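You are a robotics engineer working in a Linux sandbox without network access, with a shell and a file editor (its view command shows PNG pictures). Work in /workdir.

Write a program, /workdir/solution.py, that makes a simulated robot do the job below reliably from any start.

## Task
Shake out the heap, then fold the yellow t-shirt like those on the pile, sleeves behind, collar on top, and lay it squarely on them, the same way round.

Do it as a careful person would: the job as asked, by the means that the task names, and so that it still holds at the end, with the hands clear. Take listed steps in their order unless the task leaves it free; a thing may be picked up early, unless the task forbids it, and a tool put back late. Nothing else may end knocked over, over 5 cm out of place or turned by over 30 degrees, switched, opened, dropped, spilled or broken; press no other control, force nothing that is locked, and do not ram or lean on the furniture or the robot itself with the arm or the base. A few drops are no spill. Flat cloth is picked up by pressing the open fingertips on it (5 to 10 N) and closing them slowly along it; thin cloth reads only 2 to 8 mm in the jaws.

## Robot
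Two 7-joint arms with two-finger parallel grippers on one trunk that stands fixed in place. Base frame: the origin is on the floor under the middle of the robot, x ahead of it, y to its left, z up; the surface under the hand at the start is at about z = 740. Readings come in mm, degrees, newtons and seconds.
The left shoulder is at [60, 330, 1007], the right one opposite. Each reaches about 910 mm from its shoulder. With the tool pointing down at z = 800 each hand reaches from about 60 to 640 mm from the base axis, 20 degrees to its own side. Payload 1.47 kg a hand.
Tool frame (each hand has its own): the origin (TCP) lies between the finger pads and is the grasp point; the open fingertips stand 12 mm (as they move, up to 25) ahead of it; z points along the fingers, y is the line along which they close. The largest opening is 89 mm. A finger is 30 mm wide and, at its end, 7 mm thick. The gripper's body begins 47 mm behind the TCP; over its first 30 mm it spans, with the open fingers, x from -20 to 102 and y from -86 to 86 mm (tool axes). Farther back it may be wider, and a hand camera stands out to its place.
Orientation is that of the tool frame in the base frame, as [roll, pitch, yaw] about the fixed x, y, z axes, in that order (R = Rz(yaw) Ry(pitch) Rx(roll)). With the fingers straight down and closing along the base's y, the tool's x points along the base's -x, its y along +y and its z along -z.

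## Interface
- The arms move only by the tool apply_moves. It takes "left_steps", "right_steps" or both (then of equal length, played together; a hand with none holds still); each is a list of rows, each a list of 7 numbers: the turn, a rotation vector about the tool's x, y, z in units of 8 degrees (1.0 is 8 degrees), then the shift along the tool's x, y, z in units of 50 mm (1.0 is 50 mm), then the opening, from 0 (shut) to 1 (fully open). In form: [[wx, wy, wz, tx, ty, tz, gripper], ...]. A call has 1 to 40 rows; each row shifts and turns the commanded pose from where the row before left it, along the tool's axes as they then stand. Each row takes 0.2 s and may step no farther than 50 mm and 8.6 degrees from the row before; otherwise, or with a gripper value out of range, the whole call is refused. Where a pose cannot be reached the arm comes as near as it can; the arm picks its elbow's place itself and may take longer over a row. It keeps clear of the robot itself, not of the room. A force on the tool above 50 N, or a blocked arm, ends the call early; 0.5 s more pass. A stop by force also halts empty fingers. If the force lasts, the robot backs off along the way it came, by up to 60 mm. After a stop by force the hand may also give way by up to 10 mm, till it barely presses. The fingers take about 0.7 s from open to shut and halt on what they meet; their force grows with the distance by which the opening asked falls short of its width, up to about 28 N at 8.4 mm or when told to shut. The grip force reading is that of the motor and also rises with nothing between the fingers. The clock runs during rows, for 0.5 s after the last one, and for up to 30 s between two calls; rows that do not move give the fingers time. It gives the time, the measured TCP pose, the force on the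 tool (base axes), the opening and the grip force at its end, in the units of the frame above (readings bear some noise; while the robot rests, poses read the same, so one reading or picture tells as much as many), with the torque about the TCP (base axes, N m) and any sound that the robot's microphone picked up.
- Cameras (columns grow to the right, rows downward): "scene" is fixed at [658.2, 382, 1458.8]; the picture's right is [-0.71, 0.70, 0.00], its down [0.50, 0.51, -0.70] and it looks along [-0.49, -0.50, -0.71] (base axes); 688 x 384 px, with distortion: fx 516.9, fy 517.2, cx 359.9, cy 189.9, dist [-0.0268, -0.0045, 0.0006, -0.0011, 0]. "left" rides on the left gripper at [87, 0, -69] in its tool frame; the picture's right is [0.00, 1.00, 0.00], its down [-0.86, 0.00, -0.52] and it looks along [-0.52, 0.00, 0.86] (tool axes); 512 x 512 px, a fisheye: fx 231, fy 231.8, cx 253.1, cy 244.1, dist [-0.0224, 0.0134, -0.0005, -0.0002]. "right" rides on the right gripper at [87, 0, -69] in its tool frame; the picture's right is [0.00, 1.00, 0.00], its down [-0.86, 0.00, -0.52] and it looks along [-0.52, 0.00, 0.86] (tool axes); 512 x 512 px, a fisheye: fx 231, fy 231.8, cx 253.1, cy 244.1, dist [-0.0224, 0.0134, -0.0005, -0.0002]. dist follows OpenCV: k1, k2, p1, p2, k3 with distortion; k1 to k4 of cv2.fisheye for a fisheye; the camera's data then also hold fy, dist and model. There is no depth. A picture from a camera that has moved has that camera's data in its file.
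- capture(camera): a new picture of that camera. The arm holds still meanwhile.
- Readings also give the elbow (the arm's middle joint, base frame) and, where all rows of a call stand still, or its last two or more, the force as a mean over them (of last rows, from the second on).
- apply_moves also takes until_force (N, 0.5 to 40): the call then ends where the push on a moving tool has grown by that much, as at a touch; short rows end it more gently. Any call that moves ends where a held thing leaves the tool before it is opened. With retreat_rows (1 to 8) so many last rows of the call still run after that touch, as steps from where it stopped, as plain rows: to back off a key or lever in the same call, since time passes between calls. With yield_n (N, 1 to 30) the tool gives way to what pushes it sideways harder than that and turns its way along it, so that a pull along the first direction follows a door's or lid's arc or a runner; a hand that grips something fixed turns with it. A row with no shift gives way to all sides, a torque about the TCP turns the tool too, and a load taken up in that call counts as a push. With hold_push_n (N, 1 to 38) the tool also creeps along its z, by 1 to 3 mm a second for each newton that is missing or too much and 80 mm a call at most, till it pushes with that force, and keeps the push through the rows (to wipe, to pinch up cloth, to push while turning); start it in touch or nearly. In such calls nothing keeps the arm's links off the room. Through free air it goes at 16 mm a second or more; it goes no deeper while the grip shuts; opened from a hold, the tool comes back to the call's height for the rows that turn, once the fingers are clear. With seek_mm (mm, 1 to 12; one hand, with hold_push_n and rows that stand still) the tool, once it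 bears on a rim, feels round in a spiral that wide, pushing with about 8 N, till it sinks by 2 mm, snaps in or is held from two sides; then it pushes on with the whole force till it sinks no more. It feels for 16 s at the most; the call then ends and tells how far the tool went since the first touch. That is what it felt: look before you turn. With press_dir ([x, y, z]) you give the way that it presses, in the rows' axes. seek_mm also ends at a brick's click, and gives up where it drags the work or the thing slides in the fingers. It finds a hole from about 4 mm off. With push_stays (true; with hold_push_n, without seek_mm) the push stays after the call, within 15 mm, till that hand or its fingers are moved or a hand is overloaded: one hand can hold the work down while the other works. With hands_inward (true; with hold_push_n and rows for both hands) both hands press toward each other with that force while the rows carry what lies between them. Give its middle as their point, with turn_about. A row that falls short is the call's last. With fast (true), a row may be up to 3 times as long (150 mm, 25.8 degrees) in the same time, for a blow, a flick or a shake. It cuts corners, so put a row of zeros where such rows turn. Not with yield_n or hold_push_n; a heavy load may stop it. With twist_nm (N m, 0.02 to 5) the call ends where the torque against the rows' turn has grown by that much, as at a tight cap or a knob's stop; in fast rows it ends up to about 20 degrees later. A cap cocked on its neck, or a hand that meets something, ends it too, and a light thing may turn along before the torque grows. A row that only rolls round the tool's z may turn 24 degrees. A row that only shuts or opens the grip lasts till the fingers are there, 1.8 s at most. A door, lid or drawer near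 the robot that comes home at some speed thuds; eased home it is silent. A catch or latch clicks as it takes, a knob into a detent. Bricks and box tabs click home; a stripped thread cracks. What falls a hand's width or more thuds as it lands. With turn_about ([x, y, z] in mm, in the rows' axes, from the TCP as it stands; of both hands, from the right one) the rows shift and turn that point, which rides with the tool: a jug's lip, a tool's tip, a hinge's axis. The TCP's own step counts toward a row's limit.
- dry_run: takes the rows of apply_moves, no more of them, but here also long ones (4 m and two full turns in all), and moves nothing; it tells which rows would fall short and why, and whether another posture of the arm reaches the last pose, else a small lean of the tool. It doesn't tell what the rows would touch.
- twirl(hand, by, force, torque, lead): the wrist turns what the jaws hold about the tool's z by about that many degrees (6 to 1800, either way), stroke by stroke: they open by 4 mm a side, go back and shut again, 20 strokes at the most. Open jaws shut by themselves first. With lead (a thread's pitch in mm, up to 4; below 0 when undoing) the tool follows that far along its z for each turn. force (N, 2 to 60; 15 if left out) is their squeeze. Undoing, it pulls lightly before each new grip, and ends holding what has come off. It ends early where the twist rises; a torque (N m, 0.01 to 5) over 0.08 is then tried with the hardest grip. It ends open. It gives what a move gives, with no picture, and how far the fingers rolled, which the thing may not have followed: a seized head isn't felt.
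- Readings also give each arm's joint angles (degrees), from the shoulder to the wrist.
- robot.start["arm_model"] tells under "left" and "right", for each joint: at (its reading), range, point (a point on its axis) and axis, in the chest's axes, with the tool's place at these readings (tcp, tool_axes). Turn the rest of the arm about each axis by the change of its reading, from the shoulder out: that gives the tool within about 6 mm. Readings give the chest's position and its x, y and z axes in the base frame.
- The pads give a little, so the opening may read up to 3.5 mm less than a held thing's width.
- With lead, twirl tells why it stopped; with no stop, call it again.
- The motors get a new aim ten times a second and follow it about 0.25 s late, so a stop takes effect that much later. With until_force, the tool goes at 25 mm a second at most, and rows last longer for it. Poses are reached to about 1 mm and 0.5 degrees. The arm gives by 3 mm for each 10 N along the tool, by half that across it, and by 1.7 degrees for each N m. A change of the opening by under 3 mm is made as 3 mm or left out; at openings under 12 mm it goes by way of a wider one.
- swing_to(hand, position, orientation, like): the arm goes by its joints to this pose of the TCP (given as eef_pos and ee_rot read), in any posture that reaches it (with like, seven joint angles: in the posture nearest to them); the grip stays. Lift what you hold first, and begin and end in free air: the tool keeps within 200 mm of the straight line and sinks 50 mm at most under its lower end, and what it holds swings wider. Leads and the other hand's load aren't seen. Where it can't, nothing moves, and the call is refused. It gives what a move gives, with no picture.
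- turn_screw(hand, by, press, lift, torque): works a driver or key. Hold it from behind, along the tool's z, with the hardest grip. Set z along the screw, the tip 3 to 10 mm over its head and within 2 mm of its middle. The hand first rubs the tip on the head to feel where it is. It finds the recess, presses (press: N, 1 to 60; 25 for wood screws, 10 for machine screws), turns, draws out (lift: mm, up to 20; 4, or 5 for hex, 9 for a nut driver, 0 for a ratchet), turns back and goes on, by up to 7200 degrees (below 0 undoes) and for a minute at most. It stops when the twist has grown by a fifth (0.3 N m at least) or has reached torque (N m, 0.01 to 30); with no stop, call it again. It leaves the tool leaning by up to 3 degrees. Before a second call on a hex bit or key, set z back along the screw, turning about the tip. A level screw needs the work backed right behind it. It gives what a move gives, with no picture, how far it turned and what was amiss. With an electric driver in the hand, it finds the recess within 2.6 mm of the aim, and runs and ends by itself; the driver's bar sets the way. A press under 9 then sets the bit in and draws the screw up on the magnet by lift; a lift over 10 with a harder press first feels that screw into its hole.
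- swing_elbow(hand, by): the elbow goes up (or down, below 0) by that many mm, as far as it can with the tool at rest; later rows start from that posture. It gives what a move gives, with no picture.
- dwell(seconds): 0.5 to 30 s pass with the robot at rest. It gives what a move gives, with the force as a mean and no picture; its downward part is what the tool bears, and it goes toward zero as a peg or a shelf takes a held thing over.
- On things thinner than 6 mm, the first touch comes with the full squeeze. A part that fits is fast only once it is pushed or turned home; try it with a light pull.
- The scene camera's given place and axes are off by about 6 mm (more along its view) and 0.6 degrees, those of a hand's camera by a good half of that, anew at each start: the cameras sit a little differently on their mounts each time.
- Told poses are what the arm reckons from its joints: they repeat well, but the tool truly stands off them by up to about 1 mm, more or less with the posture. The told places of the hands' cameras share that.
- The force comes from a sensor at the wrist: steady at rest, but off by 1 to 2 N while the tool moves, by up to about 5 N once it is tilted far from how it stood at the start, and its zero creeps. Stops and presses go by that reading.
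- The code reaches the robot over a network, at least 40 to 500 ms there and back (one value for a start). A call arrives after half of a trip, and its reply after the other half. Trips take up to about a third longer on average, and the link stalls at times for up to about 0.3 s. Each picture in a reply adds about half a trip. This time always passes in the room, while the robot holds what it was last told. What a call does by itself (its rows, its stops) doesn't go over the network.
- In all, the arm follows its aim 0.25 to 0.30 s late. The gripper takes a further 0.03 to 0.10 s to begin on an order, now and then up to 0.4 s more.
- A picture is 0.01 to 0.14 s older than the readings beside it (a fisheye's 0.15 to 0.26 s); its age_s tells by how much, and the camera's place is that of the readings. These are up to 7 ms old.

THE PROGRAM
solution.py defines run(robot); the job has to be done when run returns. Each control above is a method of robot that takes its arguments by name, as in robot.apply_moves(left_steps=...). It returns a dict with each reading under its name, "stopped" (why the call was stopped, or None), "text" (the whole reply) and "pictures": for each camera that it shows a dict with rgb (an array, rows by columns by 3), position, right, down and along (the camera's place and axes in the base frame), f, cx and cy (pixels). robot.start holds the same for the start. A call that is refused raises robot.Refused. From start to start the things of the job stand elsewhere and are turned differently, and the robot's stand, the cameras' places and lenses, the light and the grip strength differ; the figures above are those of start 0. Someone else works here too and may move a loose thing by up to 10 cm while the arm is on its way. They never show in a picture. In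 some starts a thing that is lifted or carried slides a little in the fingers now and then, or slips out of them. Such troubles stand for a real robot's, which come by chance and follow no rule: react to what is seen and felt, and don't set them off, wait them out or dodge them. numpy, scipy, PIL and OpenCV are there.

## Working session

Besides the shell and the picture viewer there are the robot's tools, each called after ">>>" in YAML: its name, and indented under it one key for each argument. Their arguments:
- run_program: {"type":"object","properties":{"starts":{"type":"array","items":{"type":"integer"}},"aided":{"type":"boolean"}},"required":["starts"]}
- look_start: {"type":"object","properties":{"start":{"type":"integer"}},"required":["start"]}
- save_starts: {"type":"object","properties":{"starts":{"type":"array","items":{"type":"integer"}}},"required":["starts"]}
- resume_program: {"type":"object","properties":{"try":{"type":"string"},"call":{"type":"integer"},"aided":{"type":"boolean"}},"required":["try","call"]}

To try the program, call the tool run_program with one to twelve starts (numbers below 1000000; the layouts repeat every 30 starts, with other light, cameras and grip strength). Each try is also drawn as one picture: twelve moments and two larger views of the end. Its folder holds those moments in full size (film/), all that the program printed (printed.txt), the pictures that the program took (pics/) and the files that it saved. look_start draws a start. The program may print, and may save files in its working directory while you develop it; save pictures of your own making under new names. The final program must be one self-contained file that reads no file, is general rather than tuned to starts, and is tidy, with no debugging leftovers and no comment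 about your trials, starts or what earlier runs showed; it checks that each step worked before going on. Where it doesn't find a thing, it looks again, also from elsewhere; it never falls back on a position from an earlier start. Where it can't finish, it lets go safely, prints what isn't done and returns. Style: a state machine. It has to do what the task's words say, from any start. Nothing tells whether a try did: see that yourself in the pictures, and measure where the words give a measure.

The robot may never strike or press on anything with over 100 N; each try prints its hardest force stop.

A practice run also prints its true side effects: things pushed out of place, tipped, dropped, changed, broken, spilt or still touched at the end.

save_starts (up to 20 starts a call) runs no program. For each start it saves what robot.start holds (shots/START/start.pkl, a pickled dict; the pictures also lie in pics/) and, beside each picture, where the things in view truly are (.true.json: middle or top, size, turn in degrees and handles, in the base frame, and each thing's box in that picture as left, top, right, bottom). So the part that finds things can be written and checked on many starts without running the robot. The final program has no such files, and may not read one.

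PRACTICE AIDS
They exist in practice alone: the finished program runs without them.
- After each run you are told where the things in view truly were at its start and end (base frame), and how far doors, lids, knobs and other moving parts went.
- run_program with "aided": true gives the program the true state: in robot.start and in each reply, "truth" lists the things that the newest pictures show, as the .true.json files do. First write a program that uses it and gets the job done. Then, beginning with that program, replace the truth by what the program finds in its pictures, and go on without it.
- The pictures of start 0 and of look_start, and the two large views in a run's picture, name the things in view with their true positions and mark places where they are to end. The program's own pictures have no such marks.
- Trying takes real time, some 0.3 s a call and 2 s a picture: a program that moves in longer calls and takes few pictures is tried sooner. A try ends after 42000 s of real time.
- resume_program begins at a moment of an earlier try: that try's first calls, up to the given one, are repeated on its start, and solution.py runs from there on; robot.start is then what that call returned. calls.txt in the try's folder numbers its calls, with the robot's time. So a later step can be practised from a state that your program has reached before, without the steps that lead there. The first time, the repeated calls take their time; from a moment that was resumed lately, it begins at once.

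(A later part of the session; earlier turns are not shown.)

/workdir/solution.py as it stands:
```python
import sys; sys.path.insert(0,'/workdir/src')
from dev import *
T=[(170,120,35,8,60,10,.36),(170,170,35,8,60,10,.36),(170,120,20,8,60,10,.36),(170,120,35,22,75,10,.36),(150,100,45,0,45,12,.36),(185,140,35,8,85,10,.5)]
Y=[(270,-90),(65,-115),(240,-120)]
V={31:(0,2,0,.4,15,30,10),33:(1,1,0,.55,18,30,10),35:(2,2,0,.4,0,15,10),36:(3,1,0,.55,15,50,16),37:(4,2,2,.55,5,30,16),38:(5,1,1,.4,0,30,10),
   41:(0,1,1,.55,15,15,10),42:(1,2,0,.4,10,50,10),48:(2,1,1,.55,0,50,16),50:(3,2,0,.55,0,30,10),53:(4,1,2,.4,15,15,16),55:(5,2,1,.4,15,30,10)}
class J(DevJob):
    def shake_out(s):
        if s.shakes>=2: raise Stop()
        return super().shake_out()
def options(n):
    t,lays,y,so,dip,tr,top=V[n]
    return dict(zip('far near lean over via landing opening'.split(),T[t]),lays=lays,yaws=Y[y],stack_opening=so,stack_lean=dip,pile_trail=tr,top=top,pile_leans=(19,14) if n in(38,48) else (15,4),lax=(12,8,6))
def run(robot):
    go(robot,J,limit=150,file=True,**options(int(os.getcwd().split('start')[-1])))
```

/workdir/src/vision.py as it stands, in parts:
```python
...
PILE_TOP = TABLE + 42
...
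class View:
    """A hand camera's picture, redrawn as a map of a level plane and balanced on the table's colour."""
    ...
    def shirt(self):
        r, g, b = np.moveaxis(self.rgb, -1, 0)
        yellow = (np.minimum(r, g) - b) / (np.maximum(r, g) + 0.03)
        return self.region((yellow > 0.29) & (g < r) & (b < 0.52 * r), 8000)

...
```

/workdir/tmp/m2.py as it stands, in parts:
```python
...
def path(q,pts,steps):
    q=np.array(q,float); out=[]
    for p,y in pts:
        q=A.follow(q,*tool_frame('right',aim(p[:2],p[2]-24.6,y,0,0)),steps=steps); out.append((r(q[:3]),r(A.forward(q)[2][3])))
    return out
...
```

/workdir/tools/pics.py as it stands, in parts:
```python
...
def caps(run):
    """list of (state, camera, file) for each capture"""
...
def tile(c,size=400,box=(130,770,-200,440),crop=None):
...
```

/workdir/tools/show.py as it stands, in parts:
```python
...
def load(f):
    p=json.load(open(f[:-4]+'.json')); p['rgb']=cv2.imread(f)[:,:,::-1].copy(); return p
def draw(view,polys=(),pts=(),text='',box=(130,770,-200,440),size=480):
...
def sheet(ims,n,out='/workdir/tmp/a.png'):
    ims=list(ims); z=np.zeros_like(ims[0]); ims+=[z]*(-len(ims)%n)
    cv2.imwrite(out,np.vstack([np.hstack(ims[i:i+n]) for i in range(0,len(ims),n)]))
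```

>>> run_program:
  starts: [31,33,35,36,37,38,41,42,48,50,53,55]
  aided: true

```text
start 31: the program ran to its end; ended at 136 s after 59 calls; force stops 0; side effects: none; picture: runs/014_start31/film.png
truly, at the start (base frame, mm): yellow t-shirt middle [396.0, 76.0, 772.0], its own corners (two of the hem, then the upper outer ends) [[317.0, 72.0, 741.0], [389.0, 80.0, 741.0], [445.0, -22.0, 741.0], [341.0, 153.0, 741.0]], the middle of its top edge [480.0, 54.0, 745.0], 21% lying open; folded green t-shirt middle [393.0, -307.0, 771.0], turned -96.0 degrees; folded blue t-shirt middle [403.0, -310.0, 750.0], turned -99.0 degrees; red towel middle [630.0, -296.0, 765.0], its own corners [[577.0, -316.0, 744.0], [630.0, -410.0, 743.0], [625.0, -278.0, 816.0], [676.0, -128.0, 741.0]], 20% lying open; bamboo tray middle [373.0, 487.0, 751.0], turned -90.0 degrees; stone caddy middle [624.0, 357.0, 751.0], turned -90.0 degrees
truly, at the end (base frame, mm): yellow t-shirt middle [378.0, -308.0, 796.0], its own corners (two of the hem, then the upper outer ends) [[488.0, -264.0, 786.0], [448.0, -361.0, 796.0], [433.0, -291.0, 803.0], [417.0, -331.0, 797.0]], the middle of its top edge [485.0, -324.0, 783.0], 29% lying open; folded green t-shirt middle [388.0, -307.0, 771.0], turned -96.0 degrees; folded blue t-shirt middle [399.0, -310.0, 750.0], turned -99.0 degrees; red towel middle [630.0, -296.0, 764.0], its own corners [[577.0, -316.0, 744.0], [630.0, -410.0, 743.0], [639.0, -285.0, 825.0], [677.0, -128.0, 741.0]], 20% lying open
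sta so spr spr fs sta ins RESULT off [-8, -1] turn 0 size [227, 215] pile [219, 182]

start 33: the program ran to its end; ended at 114 s after 53 calls; force stops 0; side effects: none; picture: runs/014_start33/film.png
truly, at the start (base frame, mm): yellow t-shirt middle [396.0, 76.0, 772.0], its own corners (two of the hem, then the upper outer ends) [[317.0, 72.0, 741.0], [389.0, 80.0, 741.0], [445.0, -22.0, 741.0], [341.0, 153.0, 741.0]], the middle of its top edge [480.0, 54.0, 745.0], 21% lying open; folded green t-shirt middle [401.0, -233.0, 771.0], turned -99.0 degrees; folded blue t-shirt middle [411.0, -236.0, 750.0], turned -102.0 degrees; red towel middle [629.0, -296.0, 765.0], its own corners [[577.0, -316.0, 744.0], [630.0, -410.0, 743.0], [625.0, -278.0, 816.0], [676.0, -129.0, 741.0]], 20% lying open
truly, at the end (base frame, mm): yellow t-shirt middle [397.0, -235.0, 794.0], its own corners (two of the hem, then the upper outer ends) [[486.0, -186.0, 794.0], [456.0, -349.0, 783.0], [470.0, -239.0, 790.0], [442.0, -278.0, 794.0]], the middle of its top edge [513.0, -228.0, 782.0], 31% lying open; folded green t-shirt middle [397.0, -233.0, 771.0], turned -100.0 degrees; folded blue t-shirt middle [407.0, -236.0, 750.0], turned -102.0 degrees; red towel middle [630.0, -296.0, 764.0], its own corners [[577.0, -316.0, 744.0], [630.0, -410.0, 743.0], [638.0, -284.0, 825.0], [676.0, -129.0, 741.0]], 20% lying open
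truly, parts that move: brown starter box lid flap turns from 90 (shut) to 0 (open) degrees: 0 at the start, 0 to 0 on the way, 0 at the end
sta so spr fs sta ins RESULT off [5, -3] turn 0 size [231, 218] pile [216, 181]

start 35: the program ran to its end; ended at 133 s after 58 calls; force stops 0; side effects: none; picture: runs/014_start35/film.png
truly, at the start (base frame, mm): yellow t-shirt middle [396.0, 76.0, 772.0], its own corners (two of the hem, then the upper outer ends) [[317.0, 72.0, 741.0], [389.0, 80.0, 741.0], [445.0, -22.0, 741.0], [341.0, 153.0, 741.0]], the middle of its top edge [480.0, 54.0, 745.0], 21% lying open; folded green t-shirt middle [364.0, -243.0, 771.0], turned -106.0 degrees; folded blue t-shirt middle [373.0, -242.0, 750.0], turned -109.0 degrees; bamboo tray middle [373.0, 487.0, 751.0], turned -90.0 degrees
truly, at the end (base frame, mm): yellow t-shirt middle [358.0, -244.0, 794.0], its own corners (two of the hem, then the upper outer ends) [[470.0, -180.0, 788.0], [416.0, -342.0, 791.0], [409.0, -298.0, 795.0], [403.0, -248.0, 788.0]], the middle of its top edge [460.0, -264.0, 783.0], 31% lying open; folded green t-shirt middle [361.0, -242.0, 771.0], turned -106.0 degrees; folded blue t-shirt middle [370.0, -241.0, 750.0], turned -109.0 degrees; red towel middle [630.0, -296.0, 765.0], its own corners [[577.0, -316.0, 744.0], [630.0, -410.0, 743.0], [625.0, -278.0, 816.0], [676.0, -128.0, 741.0]], 20% lying open
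truly, parts that move: brown starter box lid flap turns from 90 (shut) to 0 (open) degrees: 0 at the start, 0 to 0 on the way, 0 at the end
sta so spr spr fs sta ins RESULT off [0, -7] turn 5 size [222, 227] pile [216, 179]

start 36: the program ran to its end; ended at 116 s after 54 calls; force stops 0; side effects: none; picture: runs/014_start36/film.png
truly, at the start (base frame, mm): yellow t-shirt middle [396.0, 76.0, 772.0], its own corners (two of the hem, then the upper outer ends) [[317.0, 72.0, 741.0], [389.0, 80.0, 741.0], [445.0, -22.0, 741.0], [341.0, 153.0, 741.0]], the middle of its top edge [480.0, 54.0, 745.0], 21% lying open; folded green t-shirt middle [401.0, -277.0, 771.0], turned -102.0 degrees; folded blue t-shirt middle [411.0, -278.0, 750.0], turned -105.0 degrees; bamboo tray middle [373.0, 487.0, 751.0], turned -90.0 degrees; stone caddy middle [625.0, 357.0, 751.0], turned -90.0 degrees
truly, at the end (base frame, mm): yellow t-shirt middle [383.0, -283.0, 792.0], its own corners (two of the hem, then the upper outer ends) [[481.0, -189.0, 757.0], [441.0, -382.0, 787.0], [462.0, -288.0, 786.0], [444.0, -257.0, 791.0]], the middle of its top edge [493.0, -315.0, 783.0], 32% lying open; folded green t-shirt middle [399.0, -277.0, 771.0], turned -102.0 degrees; folded blue t-shirt middle [409.0, -278.0, 750.0], turned -105.0 degrees; red towel middle [630.0, -296.0, 764.0], its own corners [[577.0, -316.0, 744.0], [630.0, -410.0, 743.0], [639.0, -286.0, 825.0], [676.0, -129.0, 741.0]], 20% lying open
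truly, parts that move: brown starter box lid flap turns from 90 (shut) to 0 (open) degrees: 0 at the start, 0 to 0 on the way, 0 at the end
sta so spr fs sta ins RESULT off [-8, -5] turn -1 size [234, 243] pile [220, 182]

start 37: the program ran to its end; ended at 150 s after 53 calls; force stops 0; side effects: kid tee is still touched; picture: runs/014_start37/film.png
truly, at the start (base frame, mm): yellow t-shirt middle [396.0, 76.0, 772.0], its own corners (two of the hem, then the upper outer ends) [[317.0, 72.0, 741.0], [389.0, 80.0, 741.0], [445.0, -22.0, 741.0], [341.0, 153.0, 741.0]], the middle of its top edge [480.0, 54.0, 745.0], 21% lying open; folded green t-shirt middle [339.0, -279.0, 771.0], turned -82.0 degrees; bamboo tray middle [373.0, 487.0, 751.0], turned -90.0 degrees; folded blue t-shirt middle [350.0, -268.0, 750.0], turned -84.0 degrees; stone caddy middle [624.0, 357.0, 751.0], turned -90.0 degrees; green soap bar middle [578.0, 497.0, 754.0], turned -82.0 degrees
truly, at the end (base frame, mm): yellow t-shirt middle [339.0, -268.0, 792.0], its own corners (two of the hem, then the upper outer ends) [[411.0, -205.0, 786.0], [436.0, -390.0, 760.0], [380.0, -280.0, 786.0], [412.0, -215.0, 787.0]], the middle of its top edge [451.0, -253.0, 778.0], 32% lying open; folded green t-shirt middle [336.0, -280.0, 771.0], turned -81.0 degrees; folded blue t-shirt middle [347.0, -269.0, 750.0], turned -84.0 degrees; red towel middle [630.0, -296.0, 765.0], its own corners [[577.0, -316.0, 744.0], [630.0, -410.0, 743.0], [625.0, -278.0, 816.0], [676.0, -128.0, 741.0]], 20% lying open
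truly, parts that move: brown starter box lid flap turns from 90 (shut) to 0 (open) degrees: 0 at the start, 0 to 0 on the way, 0 at the end
sta so spr spr fs sta TIME

start 38: the program ran to its end; ended at 119 s after 52 calls; force stops 0; side effects: none; picture: runs/014_start38/film.png
truly, at the start (base frame, mm): yellow t-shirt middle [396.0, 76.0, 772.0], its own corners (two of the hem, then the upper outer ends) [[317.0, 72.0, 741.0], [389.0, 80.0, 741.0], [445.0, -22.0, 741.0], [341.0, 153.0, 741.0]], the middle of its top edge [480.0, 54.0, 745.0], 21% lying open; bamboo tray middle [373.0, 487.0, 751.0], turned -90.0 degrees; stone caddy middle [625.0, 357.0, 751.0], turned -90.0 degrees; folded green t-shirt middle [352.0, -363.0, 771.0], turned -99.0 degrees; folded blue t-shirt middle [362.0, -366.0, 750.0], turned -102.0 degrees; green soap bar middle [578.0, 497.0, 754.0], turned -82.0 degrees
truly, at the end (base frame, mm): yellow t-shirt middle [354.0, -370.0, 790.0], its own corners (two of the hem, then the upper outer ends) [[448.0, -261.0, 765.0], [395.0, -488.0, 745.0], [429.0, -470.0, 782.0], [455.0, -304.0, 790.0]], the middle of its top edge [468.0, -379.0, 782.0], 37% lying open; folded green t-shirt middle [352.0, -363.0, 771.0], turned -99.0 degrees; folded blue t-shirt middle [362.0, -366.0, 750.0], turned -102.0 degrees; red towel middle [629.0, -296.0, 765.0], its own corners [[577.0, -316.0, 744.0], [630.0, -410.0, 743.0], [625.0, -278.0, 816.0], [676.0, -129.0, 741.0]], 20% lying open
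sta so spr fs sta ins RESULT off [4, -3] turn 3 size [236, 267] pile [217, 178]

start 41: the program ran to its end; ended at 118 s after 52 calls; force stops 0; side effects: none; picture: runs/014_start41/film.png
truly, at the start (base frame, mm): yellow t-shirt middle [396.0, 76.0, 772.0], its own corners (two of the hem, then the upper outer ends) [[317.0, 72.0, 741.0], [389.0, 80.0, 741.0], [445.0, -22.0, 741.0], [341.0, 153.0, 741.0]], the middle of its top edge [480.0, 54.0, 745.0], 21% lying open; folded green t-shirt middle [392.0, -305.0, 771.0], turned -85.0 degrees; folded blue t-shirt middle [404.0, -298.0, 750.0], turned -88.0 degrees; red towel middle [630.0, -296.0, 765.0], its own corners [[577.0, -316.0, 744.0], [630.0, -410.0, 743.0], [625.0, -278.0, 816.0], [676.0, -128.0, 741.0]], 20% lying open; stone caddy middle [624.0, 357.0, 751.0], turned -90.0 degrees; bamboo tray middle [373.0, 487.0, 751.0], turned -90.0 degrees; green soap bar middle [578.0, 497.0, 754.0], turned -82.0 degrees
truly, at the end (base frame, mm): yellow t-shirt middle [381.0, -308.0, 791.0], its own corners (two of the hem, then the upper outer ends) [[450.0, -253.0, 794.0], [474.0, -426.0, 741.0], [431.0, -275.0, 799.0], [447.0, -266.0, 796.0]], the middle of its top edge [491.0, -294.0, 783.0], 33% lying open; folded green t-shirt middle [388.0, -306.0, 771.0], turned -85.0 degrees; folded blue t-shirt middle [401.0, -298.0, 750.0], turned -88.0 degrees; red towel middle [630.0, -296.0, 764.0], its own corners [[577.0, -316.0, 744.0], [630.0, -410.0, 743.0], [638.0, -285.0, 825.0], [677.0, -128.0, 741.0]], 20% lying open
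sta so spr fs sta ins RESULT off [-1, 1] turn 2 size [229, 223] pile [219, 182]

start 42: the program ran to its end; ended at 141 s after 60 calls; force stops 0; side effects: none; picture: runs/014_start42/film.png
truly, at the start (base frame, mm): yellow t-shirt middle [396.0, 76.0, 772.0], its own corners (two of the hem, then the upper outer ends) [[317.0, 72.0, 741.0], [389.0, 80.0, 741.0], [445.0, -22.0, 741.0], [341.0, 153.0, 741.0]], the middle of its top edge [480.0, 54.0, 745.0], 21% lying open; folded green t-shirt middle [370.0, -237.0, 771.0], turned -104.0 degrees; stone caddy middle [624.0, 357.0, 751.0], turned -90.0 degrees; folded blue t-shirt middle [380.0, -237.0, 750.0], turned -107.0 degrees; green soap bar middle [578.0, 497.0, 754.0], turned -82.0 degrees; bamboo tray middle [373.0, 487.0, 751.0], turned -90.0 degrees; wooden pot brush middle [663.0, 492.0, 774.0], turned -90.0 degrees; red towel middle [630.0, -296.0, 765.0], its own corners [[577.0, -316.0, 744.0], [630.0, -410.0, 743.0], [625.0, -278.0, 816.0], [676.0, -128.0, 741.0]], 20% lying open; steel pourer middle [728.0, 437.0, 761.0], turned -90.0 degrees; sink stopper middle [583.0, 587.0, 757.0], turned -90.0 degrees; amber soap bottle middle [668.0, 577.0, 787.0], turned -90.0 degrees; caddy leaflet middle [877.0, 437.0, 873.0], turned -90.0 degrees
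truly, at the end (base frame, mm): yellow t-shirt middle [370.0, -223.0, 789.0], its own corners (two of the hem, then the upper outer ends) [[497.0, -171.0, 748.0], [433.0, -339.0, 797.0], [422.0, -228.0, 789.0], [468.0, -182.0, 790.0]], the middle of its top edge [468.0, -260.0, 787.0], 33% lying open; folded green t-shirt middle [365.0, -237.0, 771.0], turned -104.0 degrees; folded blue t-shirt middle [374.0, -237.0, 750.0], turned -107.0 degrees; red towel middle [630.0, -296.0, 764.0], its own corners [[577.0, -316.0, 744.0], [630.0, -410.0, 743.0], [639.0, -285.0, 825.0], [677.0, -128.0, 741.0]], 20% lying open
truly, parts that move: brown starter box lid flap turns from 90 (shut) to 0 (open) degrees: 0 at the start, 0 to 0 on the way, 0 at the end
sta so spr spr fs sta ins RESULT off [0, 10] turn 0 size [225, 237] pile [216, 178]

start 48: the program ran to its end; ended at 118 s after 52 calls; force stops 0; side effects: none; picture: runs/014_start48/film.png
truly, at the start (base frame, mm): yellow t-shirt middle [396.0, 76.0, 772.0], its own corners (two of the hem, then the upper outer ends) [[317.0, 72.0, 741.0], [389.0, 80.0, 741.0], [445.0, -22.0, 741.0], [341.0, 153.0, 741.0]], the middle of its top edge [480.0, 54.0, 745.0], 21% lying open; bamboo tray middle [373.0, 487.0, 751.0], turned -90.0 degrees; stone caddy middle [624.0, 357.0, 751.0], turned -90.0 degrees; green soap bar middle [578.0, 497.0, 754.0], turned -82.0 degrees; wooden pot brush middle [663.0, 492.0, 774.0], turned -90.0 degrees; sink stopper middle [583.0, 587.0, 757.0], turned -90.0 degrees; steel pourer middle [728.0, 437.0, 761.0], turned -90.0 degrees; amber soap bottle middle [668.0, 577.0, 787.0], turned -90.0 degrees
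truly, at the end (base frame, mm): yellow t-shirt middle [339.0, -384.0, 791.0], its own corners (two of the hem, then the upper outer ends) [[412.0, -331.0, 790.0], [414.0, -504.0, 742.0], [386.0, -336.0, 801.0], [409.0, -361.0, 798.0]], the middle of its top edge [454.0, -378.0, 783.0], 32% lying open; folded green t-shirt middle [360.0, -386.0, 771.0], turned -89.0 degrees; folded blue t-shirt middle [370.0, -382.0, 750.0], turned -92.0 degrees; red towel middle [630.0, -296.0, 765.0], its own corners [[577.0, -316.0, 744.0], [630.0, -410.0, 743.0], [625.0, -278.0, 816.0], [676.0, -128.0, 741.0]], 20% lying open
sta so spr fs sta ins RESULT off [-10, 4] turn 5 size [239, 217] pile [217, 178]

start 50: the program ran to its end; ended at 141 s after 58 calls; force stops 0; side effects: none; picture: runs/014_start50/film.png
truly, at the start (base frame, mm): yellow t-shirt middle [396.0, 76.0, 772.0], its own corners (two of the hem, then the upper outer ends) [[317.0, 72.0, 741.0], [389.0, 80.0, 741.0], [445.0, -22.0, 741.0], [341.0, 153.0, 741.0]], the middle of its top edge [480.0, 54.0, 745.0], 21% lying open; folded green t-shirt middle [351.0, -287.0, 771.0], turned -98.0 degrees; folded blue t-shirt middle [361.0, -291.0, 750.0], turned -101.0 degrees; bamboo tray middle [373.0, 487.0, 751.0], turned -90.0 degrees; stone caddy middle [625.0, 357.0, 751.0], turned -90.0 degrees; green soap bar middle [578.0, 497.0, 754.0], turned -82.0 degrees
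truly, at the end (base frame, mm): yellow t-shirt middle [335.0, -291.0, 794.0], its own corners (two of the hem, then the upper outer ends) [[426.0, -265.0, 801.0], [414.0, -373.0, 797.0], [385.0, -298.0, 801.0], [404.0, -290.0, 791.0]], the middle of its top edge [435.0, -317.0, 784.0], 29% lying open; folded green t-shirt middle [344.0, -288.0, 771.0], turned -100.0 degrees; folded blue t-shirt middle [354.0, -291.0, 750.0], turned -103.0 degrees; red towel middle [629.0, -296.0, 765.0], its own corners [[577.0, -316.0, 744.0], [630.0, -410.0, 743.0], [625.0, -278.0, 816.0], [676.0, -129.0, 741.0]], 20% lying open
sta so spr spr fs sta ins RESULT off [-17, -6] turn 0 size [240, 222] pile [219, 180]

start 53: the program ran to its end; ended at 79 s after 31 calls; force stops 0; side effects: none; picture: runs/014_start53/film.png
truly, at the start (base frame, mm): yellow t-shirt middle [396.0, 76.0, 772.0], its own corners (two of the hem, then the upper outer ends) [[317.0, 72.0, 741.0], [389.0, 80.0, 741.0], [445.0, -22.0, 741.0], [341.0, 153.0, 741.0]], the middle of its top edge [480.0, 54.0, 745.0], 21% lying open; folded green t-shirt middle [384.0, -231.0, 771.0], turned -86.0 degrees; folded blue t-shirt middle [396.0, -224.0, 750.0], turned -88.0 degrees; red towel middle [629.0, -296.0, 765.0], its own corners [[577.0, -316.0, 744.0], [630.0, -410.0, 743.0], [625.0, -278.0, 816.0], [676.0, -129.0, 741.0]], 20% lying open; stone caddy middle [625.0, 357.0, 751.0], turned -90.0 degrees; bamboo tray middle [373.0, 487.0, 751.0], turned -90.0 degrees; green soap bar middle [578.0, 497.0, 754.0], turned -82.0 degrees
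truly, at the end (base frame, mm): yellow t-shirt middle [392.0, 111.0, 747.0], its own corners (two of the hem, then the upper outer ends) [[275.0, 292.0, 769.0], [420.0, 119.0, 741.0], [307.0, -134.0, 749.0], [572.0, 256.0, 748.0]], the middle of its top edge [517.0, 0.0, 742.0], 66% lying open; folded green t-shirt middle [384.0, -231.0, 771.0], turned -86.0 degrees; folded blue t-shirt middle [396.0, -224.0, 750.0], turned -88.0 degrees; red towel middle [629.0, -296.0, 765.0], its own corners [[577.0, -316.0, 744.0], [630.0, -410.0, 743.0], [625.0, -278.0, 816.0], [676.0, -129.0, 741.0]], 20% lying open
truly, parts that move: brown starter box lid flap turns from 90 (shut) to 0 (open) degrees: 0 at the start, 0 to 0 on the way, 0 at the end
sta so spr so so TIME

start 55: the program ran to its end; ended at 133 s after 59 calls; force stops 0; side effects: none; picture: runs/014_start55/film.png
truly, at the start (base frame, mm): yellow t-shirt middle [396.0, 76.0, 772.0], its own corners (two of the hem, then the upper outer ends) [[317.0, 72.0, 741.0], [389.0, 80.0, 741.0], [445.0, -22.0, 741.0], [341.0, 153.0, 741.0]], the middle of its top edge [480.0, 54.0, 745.0], 21% lying open; folded green t-shirt middle [393.0, -301.0, 771.0], turned -58.0 degrees; folded blue t-shirt middle [398.0, -295.0, 750.0], turned -61.0 degrees; bamboo tray middle [373.0, 487.0, 751.0], turned -90.0 degrees; stone caddy middle [624.0, 357.0, 751.0], turned -90.0 degrees; green soap bar middle [578.0, 497.0, 754.0], turned -82.0 degrees
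truly, at the end (base frame, mm): yellow t-shirt middle [401.0, -292.0, 787.0], its own corners (two of the hem, then the upper outer ends) [[408.0, -163.0, 766.0], [535.0, -329.0, 744.0], [503.0, -307.0, 790.0], [401.0, -165.0, 768.0]], the middle of its top edge [502.0, -239.0, 797.0], 38% lying open; folded green t-shirt middle [393.0, -301.0, 771.0], turned -58.0 degrees; folded blue t-shirt middle [398.0, -295.0, 750.0], turned -61.0 degrees; red towel middle [630.0, -296.0, 764.0], its own corners [[577.0, -316.0, 744.0], [630.0, -410.0, 743.0], [639.0, -284.0, 825.0], [677.0, -128.0, 741.0]], 20% lying open
truly, parts that move: brown starter box lid flap turns from 90 (shut) to 0 (open) degrees: 0 at the start, 0 to 0 on the way, 0 at the end
sta so spr spr fs sta ins RESULT off [11, 1] turn 5 size [228, 262] pile [217, 181]
```

```bash
cd /workdir; cp -r src old/src_b014; cp solution.py old/src_b014/; cat > tmp/v3.py <<'E'
import sys; sys.path.insert(0,'/workdir/tools')
from pics import *
b=sys.argv[1]; ims=[]; S=330
for n in eval(sys.argv[2]):
    C=caps(f'/workdir/runs/{b}_start{n}')
    i=[k for k,c in enumerate(C) if c[0]=='fold_sides']
    if not i: continue
    C=[c for c in C[i[0]-1:] if not(c[0]=='stack' and c[1]=='right') and c[1]!='scene']
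    row=[]
    for c in C[:6]:
        if c[0]=='inspect':
            v=View(load(c[2]),PILE_TOP+8); y=v.shirt().centre; row.append(np.ascontiguousarray(draw(v,text=str(n),box=(y[0]-170,y[0]+170,y[1]-170,y[1]+170),size=S)))
        else: row.append(tile(c,S,box=(190,710,-160,360)))
    row=[cv2.resize(t,(S,S)) for t in row]; row+=[np.zeros((S,S,3),'u1')]*(6-len(row)); ims+=row
sheet(ims,6,'/workdir/tmp/%s.png'%sys.argv[3])
E
python tmp/v3.py 014 "(31,33,35,36,37,38)" a; python tmp/v3.py 014 "(41,42,48,50,55)" b
```

```text
(no output)
```

View /workdir/tmp/a.png

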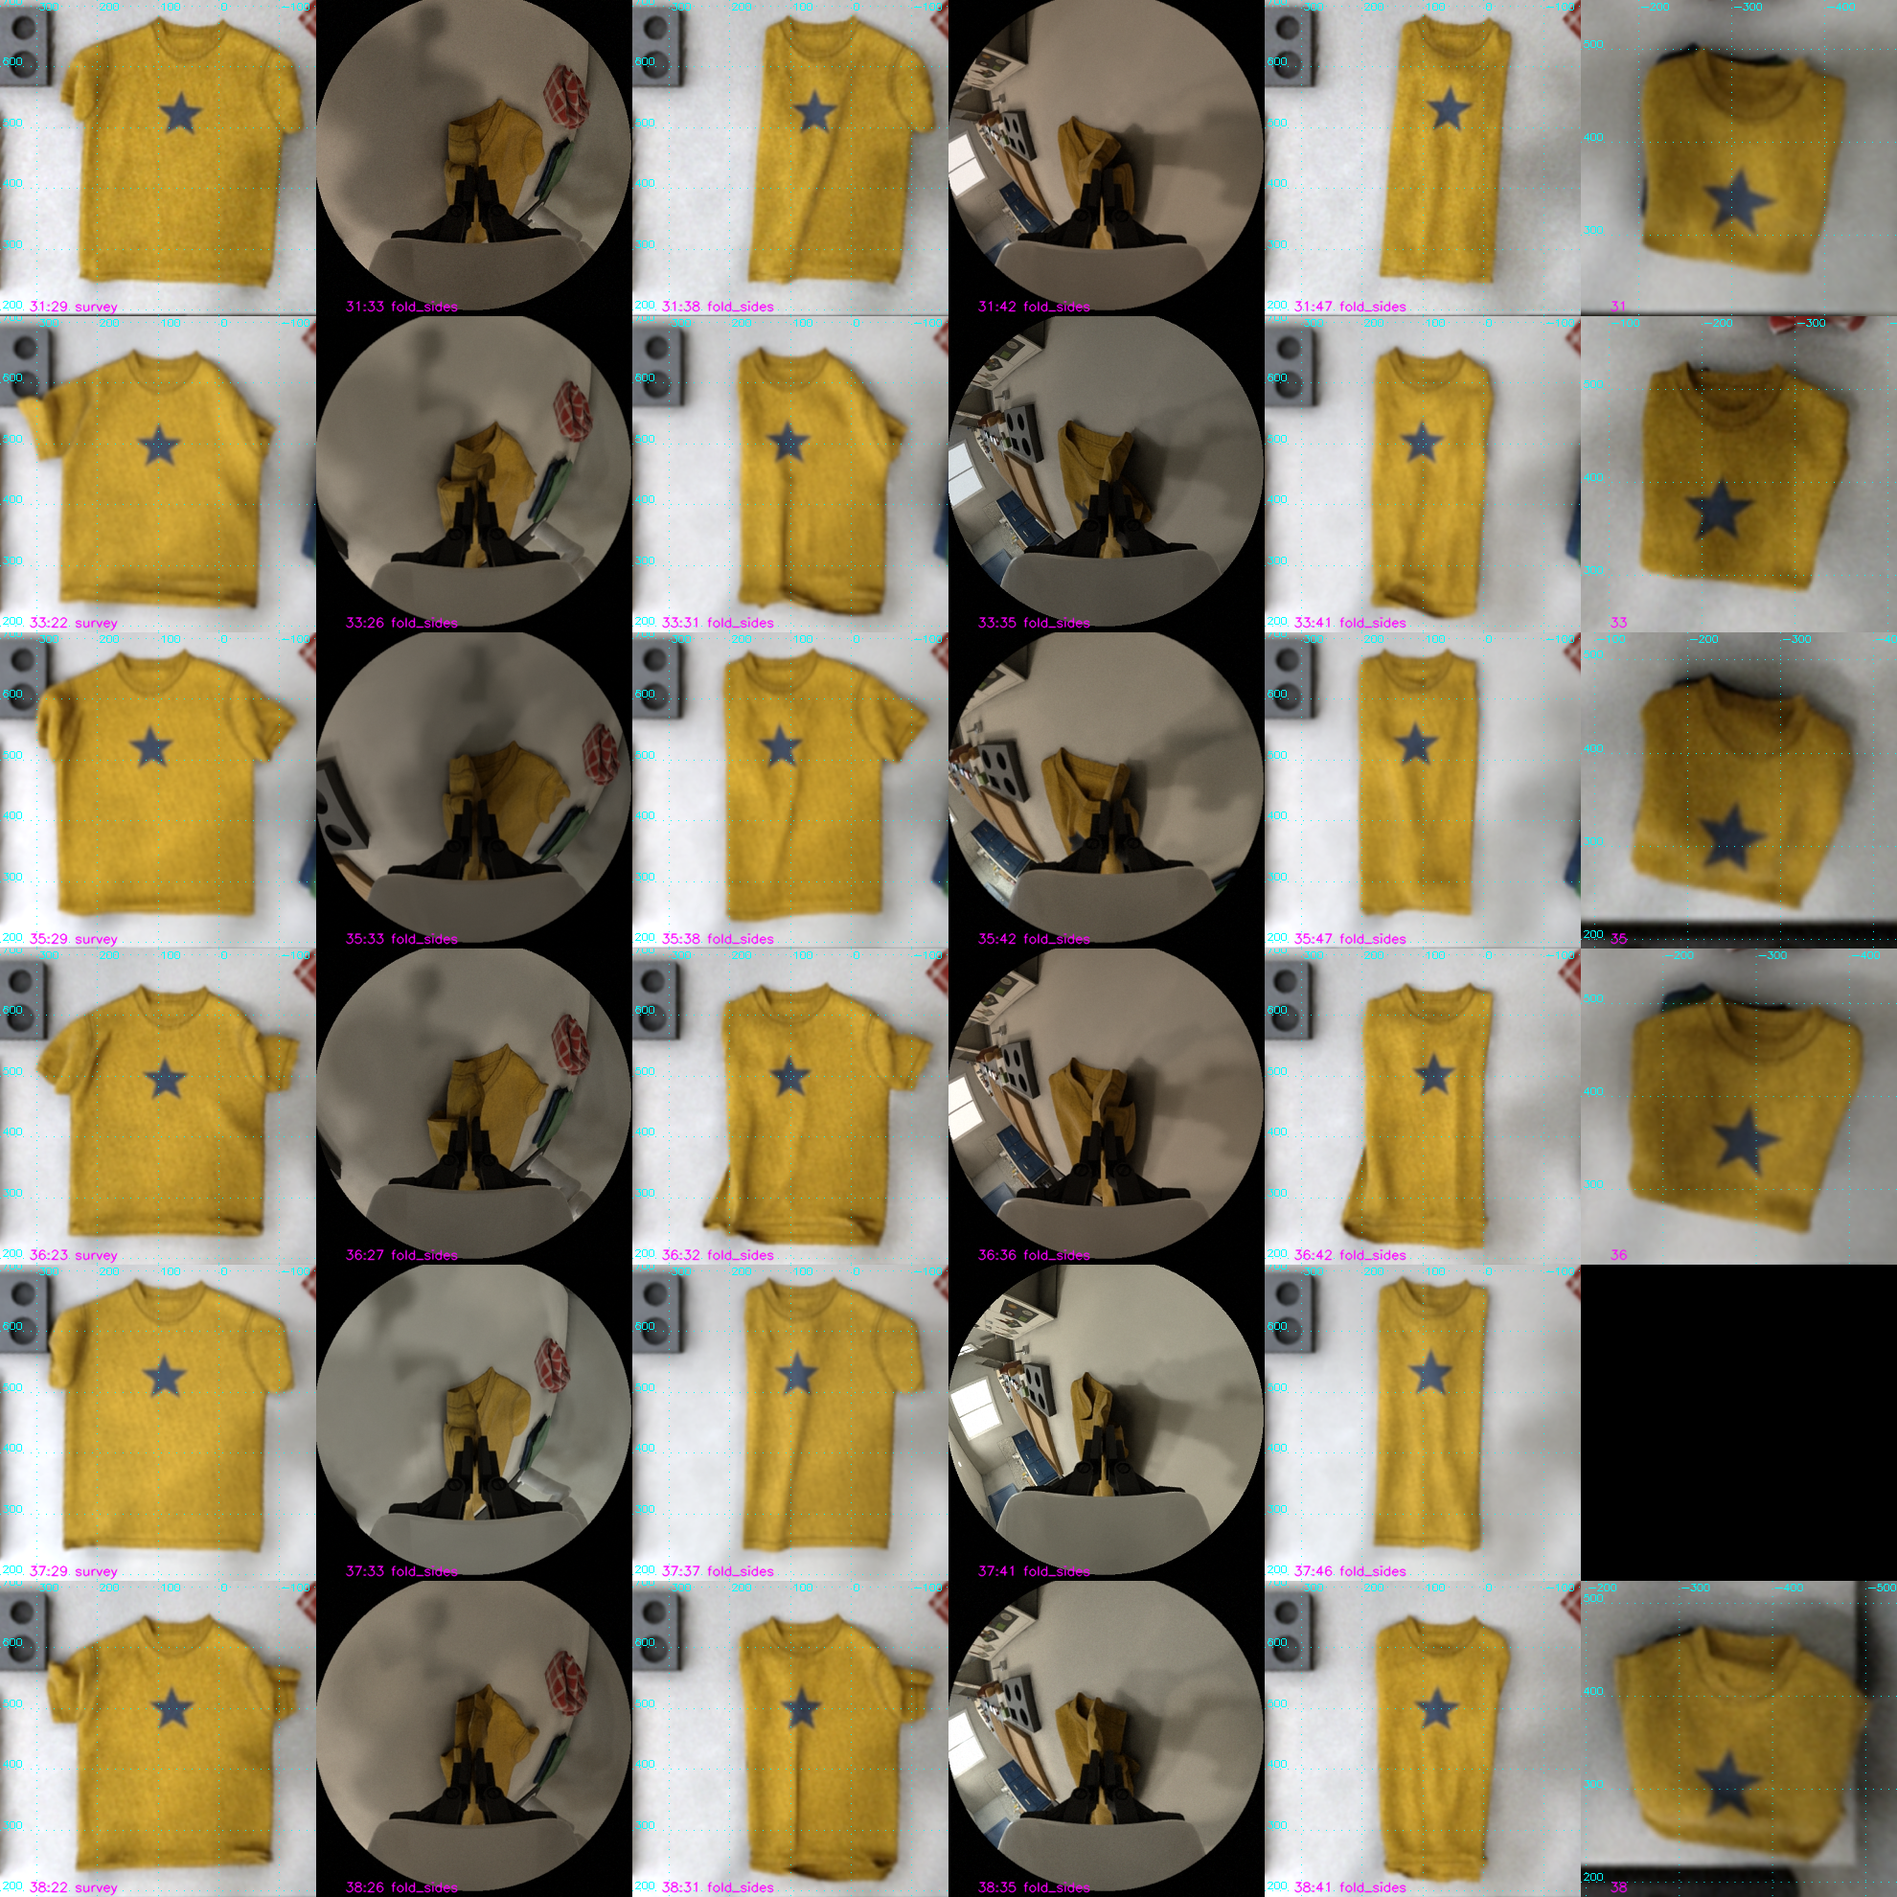

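View /workdir/tmp/b.png

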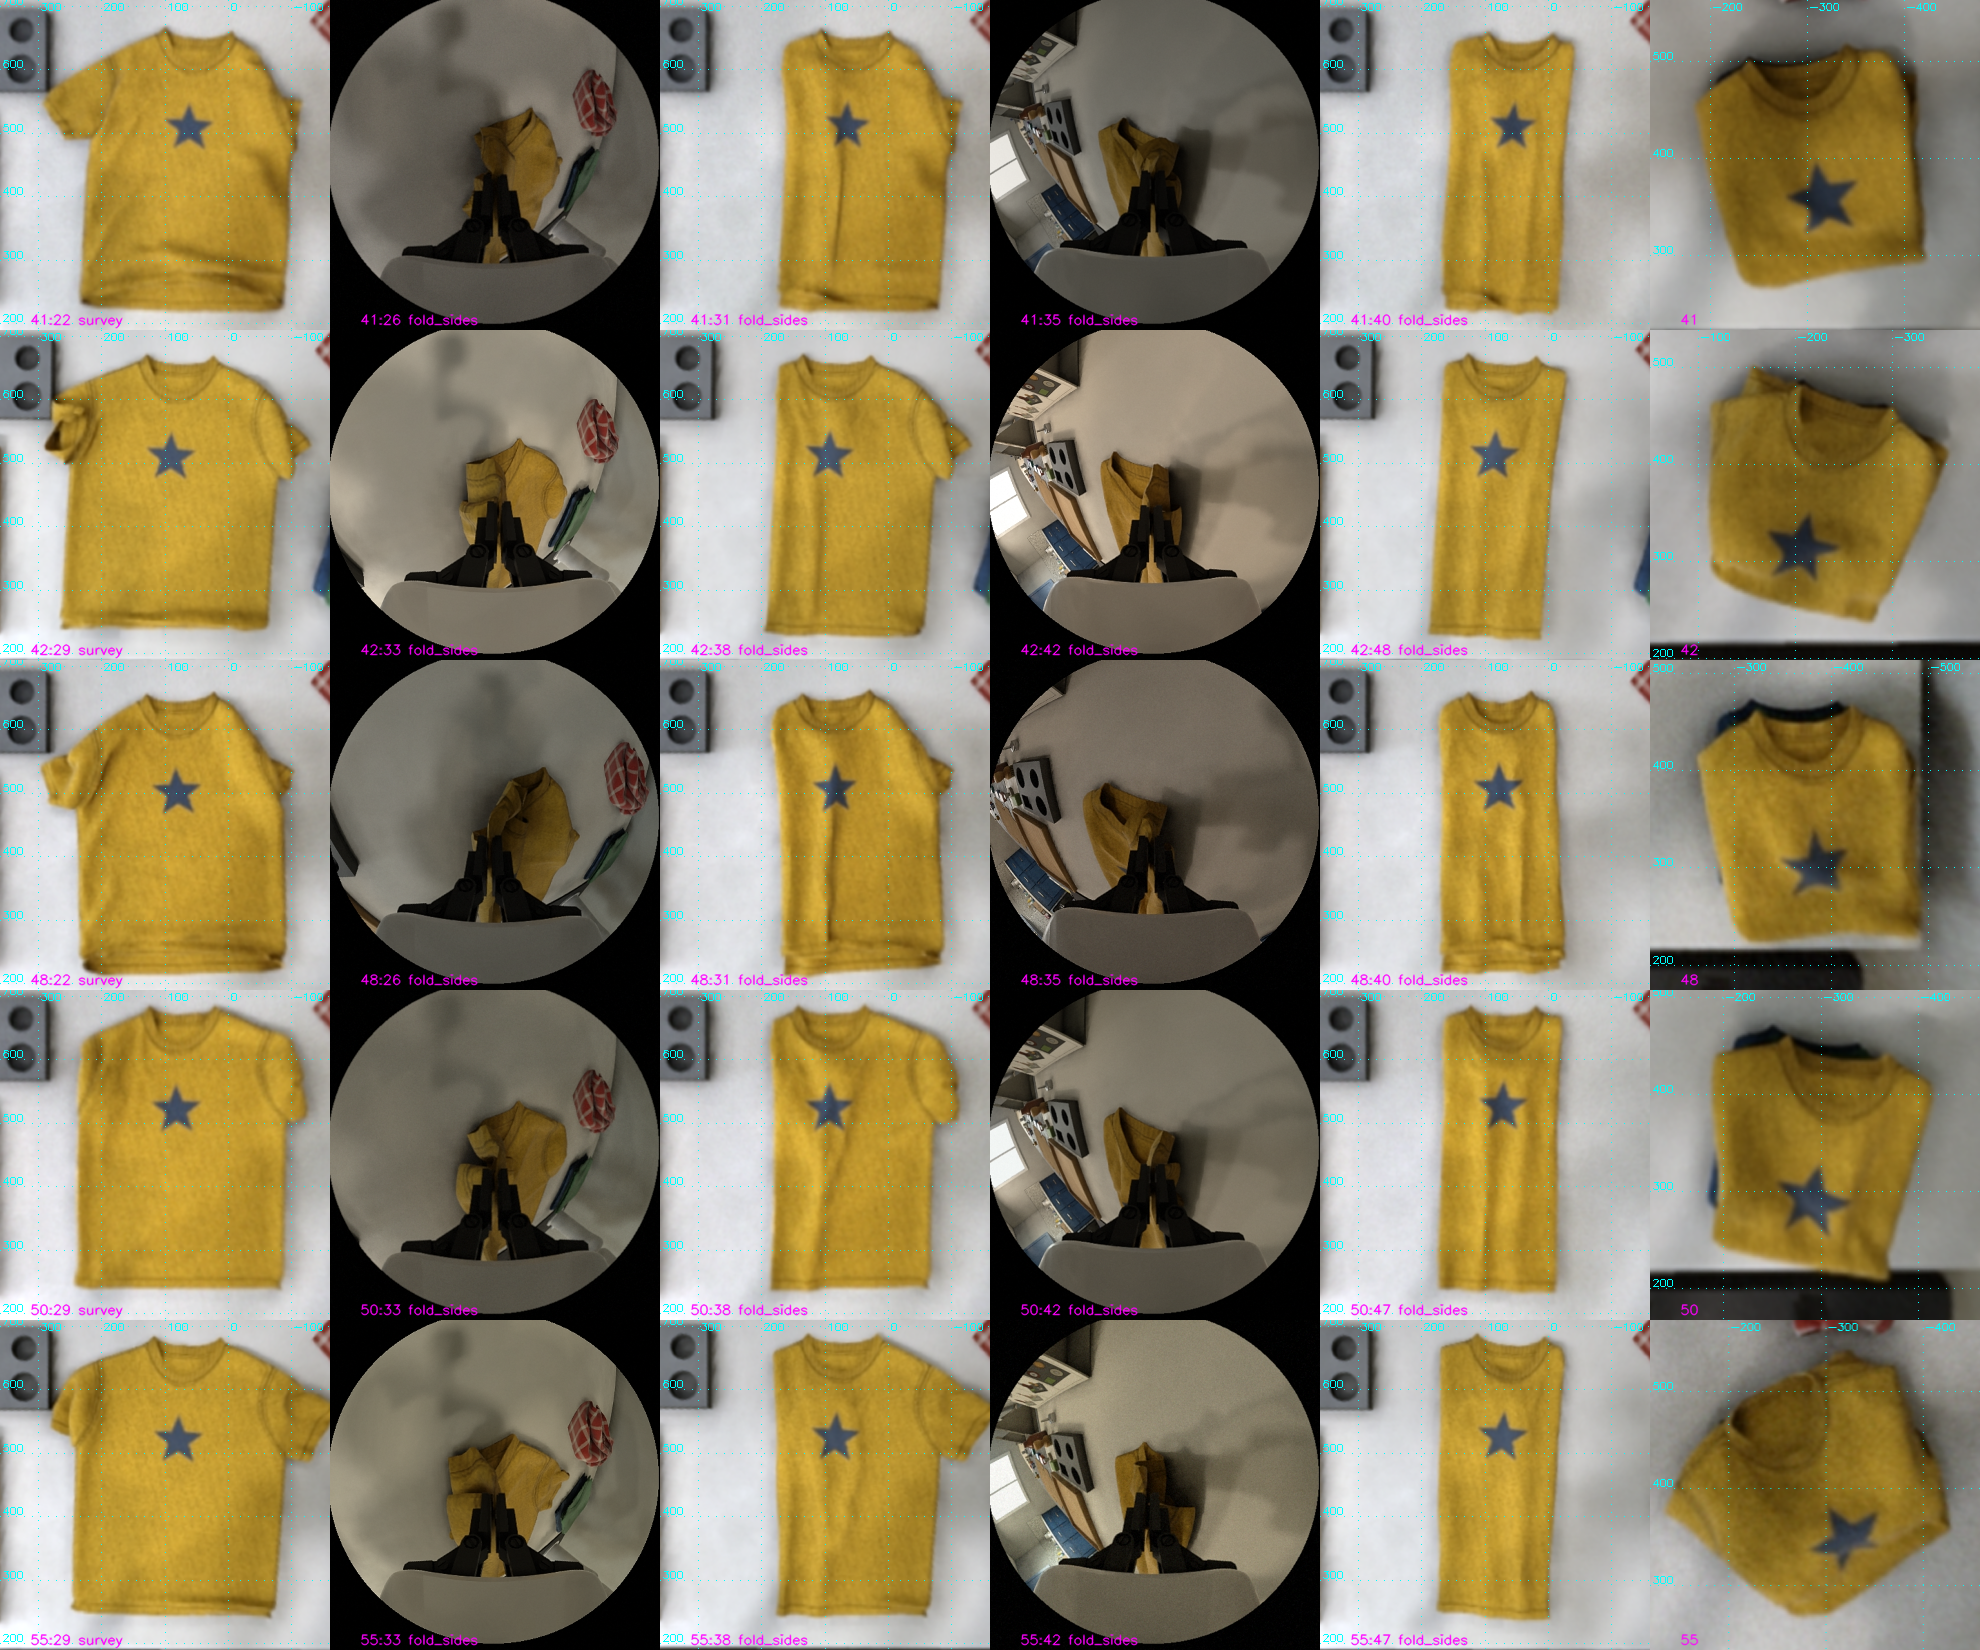

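```bash
cd /workdir; cat > tmp/v4.py <<'E'
import sys; sys.path.insert(0,'/workdir/tools')
from pics import *
ims=[]
for n in (31,33,35,36,38,41,42,48,50,55):
    C=[c for c in caps(f'/workdir/runs/014_start{n}') if c[1]=='scene']
    for c in C[-2:]:
        im=load(c[2])['rgb'][:,:,::-1]; im=cv2.resize(im[20:270,130:380],(400,400),interpolation=cv2.INTER_CUBIC); cv2.putText(im,f'{n}:{c[3]}',(5,15),0,.5,(255,0,255),1); ims.append(im)
sheet(ims[0::2][:5]+ims[1::2][:5]+ims[0::2][5:]+ims[1::2][5:],5)
E
python tmp/v4.py; grep -A40 "== fold_sides" runs/014_start31/log.txt | cut -c1-170
```

```text
== fold_sides
   crease 1 [93, 93]
30 ap7 t=77.8 l[641,138,768] F[1,0,2] g32.4|r[271,172,769] F[-2,0,6] g31.5 e[224,-191,1213] j[31,38,39] m[31,112,58]  
31 ap8 t=80.1 l[641,125,768] F[0,2,7] g5.5|r[270,158,769] F[0,1,7] g2.3 e[220,-199,1221] j[30,36,39] m[65,215,68]  
32 ap14 t=84.3 l[637,86,816] F[0,0,0] g3.7|r[265,118,817] F[0,0,-1] g2.3 e[216,-132,1166] j[45,49,37] m[26,176,64]  
snap
33 cap left
     T [[241, 92, 742], [244, -65, 751], [532, -105, 741], [560, 29, 741], [669, 45, 742]] 0.57 805.0
34 ap4 t=85.9 l[642,145,767] F[0,0,0] g3.7|r[270,178,767] F[-1,0,0] g2.3 e[198,-78,1086] j[56,66,32] m[48,297,52]  
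35 ap3 t=87.3 l[645,168,780] F[0,0,0] g19.6|r[271,198,782] F[-1,0,0] g19.6 e[194,-80,1096] j[56,64,32] m[46,336,52]  
36 ap6 t=90.1 l[390,111,1156] F[0,0,0] g31.5|r[422,-201,1122] F[0,0,0] g31.5 e[19,-312,1301] j[-3,-18,18] m[30,96,57]  
37 sw0 t=92.1 l[390,110,1160] F[0,0,0] g31.5|r[422,-201,1122] F[0,0,0] g31.5 e[19,-312,1301] j[-3,-18,18]   
38 cap left
     T [[240, 110, 742], [241, -67, 751], [532, -104, 741], [557, 31, 741], [668, 52, 742]] 0.71 773.0
   box [454, 31] -12 [443, 292] fill 82
   fit 524 area 1065 [678, 52, 86] front True hem False [[2, 0, 0, 2], [3, 0, 10, 10]] folds [([85, 81], 2), ([196, 149], 20)]
   crease -1 [93, 93]
39 ap6 t=94.3 l[270,-10,770] F[0,0,0] g31.5|r[640,-40,768] F[0,0,5] g31.5 e[307,-254,1155] j[13,50,19] m[119,105,37]  
40 ap8 t=96.7 l[272,2,769] F[0,-1,6] g2.3|r[642,-26,768] F[-1,-2,8] g2.8 e[309,-247,1148] j[15,52,19] m[160,161,35]  
41 ap14 t=100.9 l[273,42,817] F[0,0,0] g2.3|r[646,13,816] F[0,0,1] g2.8 e[312,-329,1165] j[-8,50,40] m[121,84,33]  
snap
42 cap right
     T [[249, 106, 742], [262, 60, 743], [598, 89, 753], [557, 31, 741], [669, 58, 742]] 0.39 807.0
43 ap4 t=102.6 l[269,-18,767] F[0,0,1] g2.3|r[640,-47,767] F[0,0,2] g2.8 e[316,-363,1155] j[-15,52,40] m[154,50,61]  
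44 ap3 t=104.0 l[266,-40,780] F[0,0,0] g19.6|r[639,-68,780] F[-1,0,1] g19.6 e[307,-376,1166] j[-19,50,42] m[148,37,66]  
45 ap5 t=106.5 l[390,112,1156] F[0,0,0] g31.5|r[421,-200,1121] F[0,0,0] g32.0 e[7,-241,1286] j[-38,-26,44] m[106,28,67]  
46 sw0 t=108.8 l[390,112,1156] F[0,0,0] g31.5|r[420,-200,1124] F[0,0,0] g32.0 e[17,-316,1301] j[1,-18,16]   
47 cap left
     T [[248, 105, 742], [257, 32, 745], [597, 84, 753], [556, 29, 741], [666, 46, 742]] 0.51 771.0
   box [464, 62] -4 [428, 185] fill 96
   fit 280 area 759 [673, 46, 86] front True hem False [[2, 0, 0, 7], [2, 0, 0, 6]] folds [([88, 96], 3), ([86, 87], 2)]
== stack
48 cap right
     T [[248, 105, 742], [257, 32, 745], [597, 84, 753], [556, 29, 741], [666, 46, 742]] 0.51 771.0
49 ap6 t=111.3 l[460,144,770] F[0,0,0] g34.7|r[449,-8,775] F[0,0,0] g35.2 e[216,-258,1251] j[18,26,22] m[18,99,44]  
50 ap8 t=119.2 l[461,142,769] F[0,0,7] g8.1|r[450,-7,770] F[-1,-1,7] g6.9 e[219,-257,1248] j[18,26,22] m[18,156,44]  
51 ap19 t=123.8 l[550,-236,1034] F[0,0,-1] g5.3|r[541,-392,1039] F[0,0,0] g6.9 e[118,-336,1299] j[-8,1,3] m[17,79,44]  
snap
52 cap scene
     T [[544, -275, 812], [522, -365, 827], [558, -301, 875], [526, -339, 872], [565, -323, 813]] 0.11 1032.0
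   MARGIN [22, 80, 3]   (16, 'left', [67, 25, 0, 117, -21, 18, 172])
```

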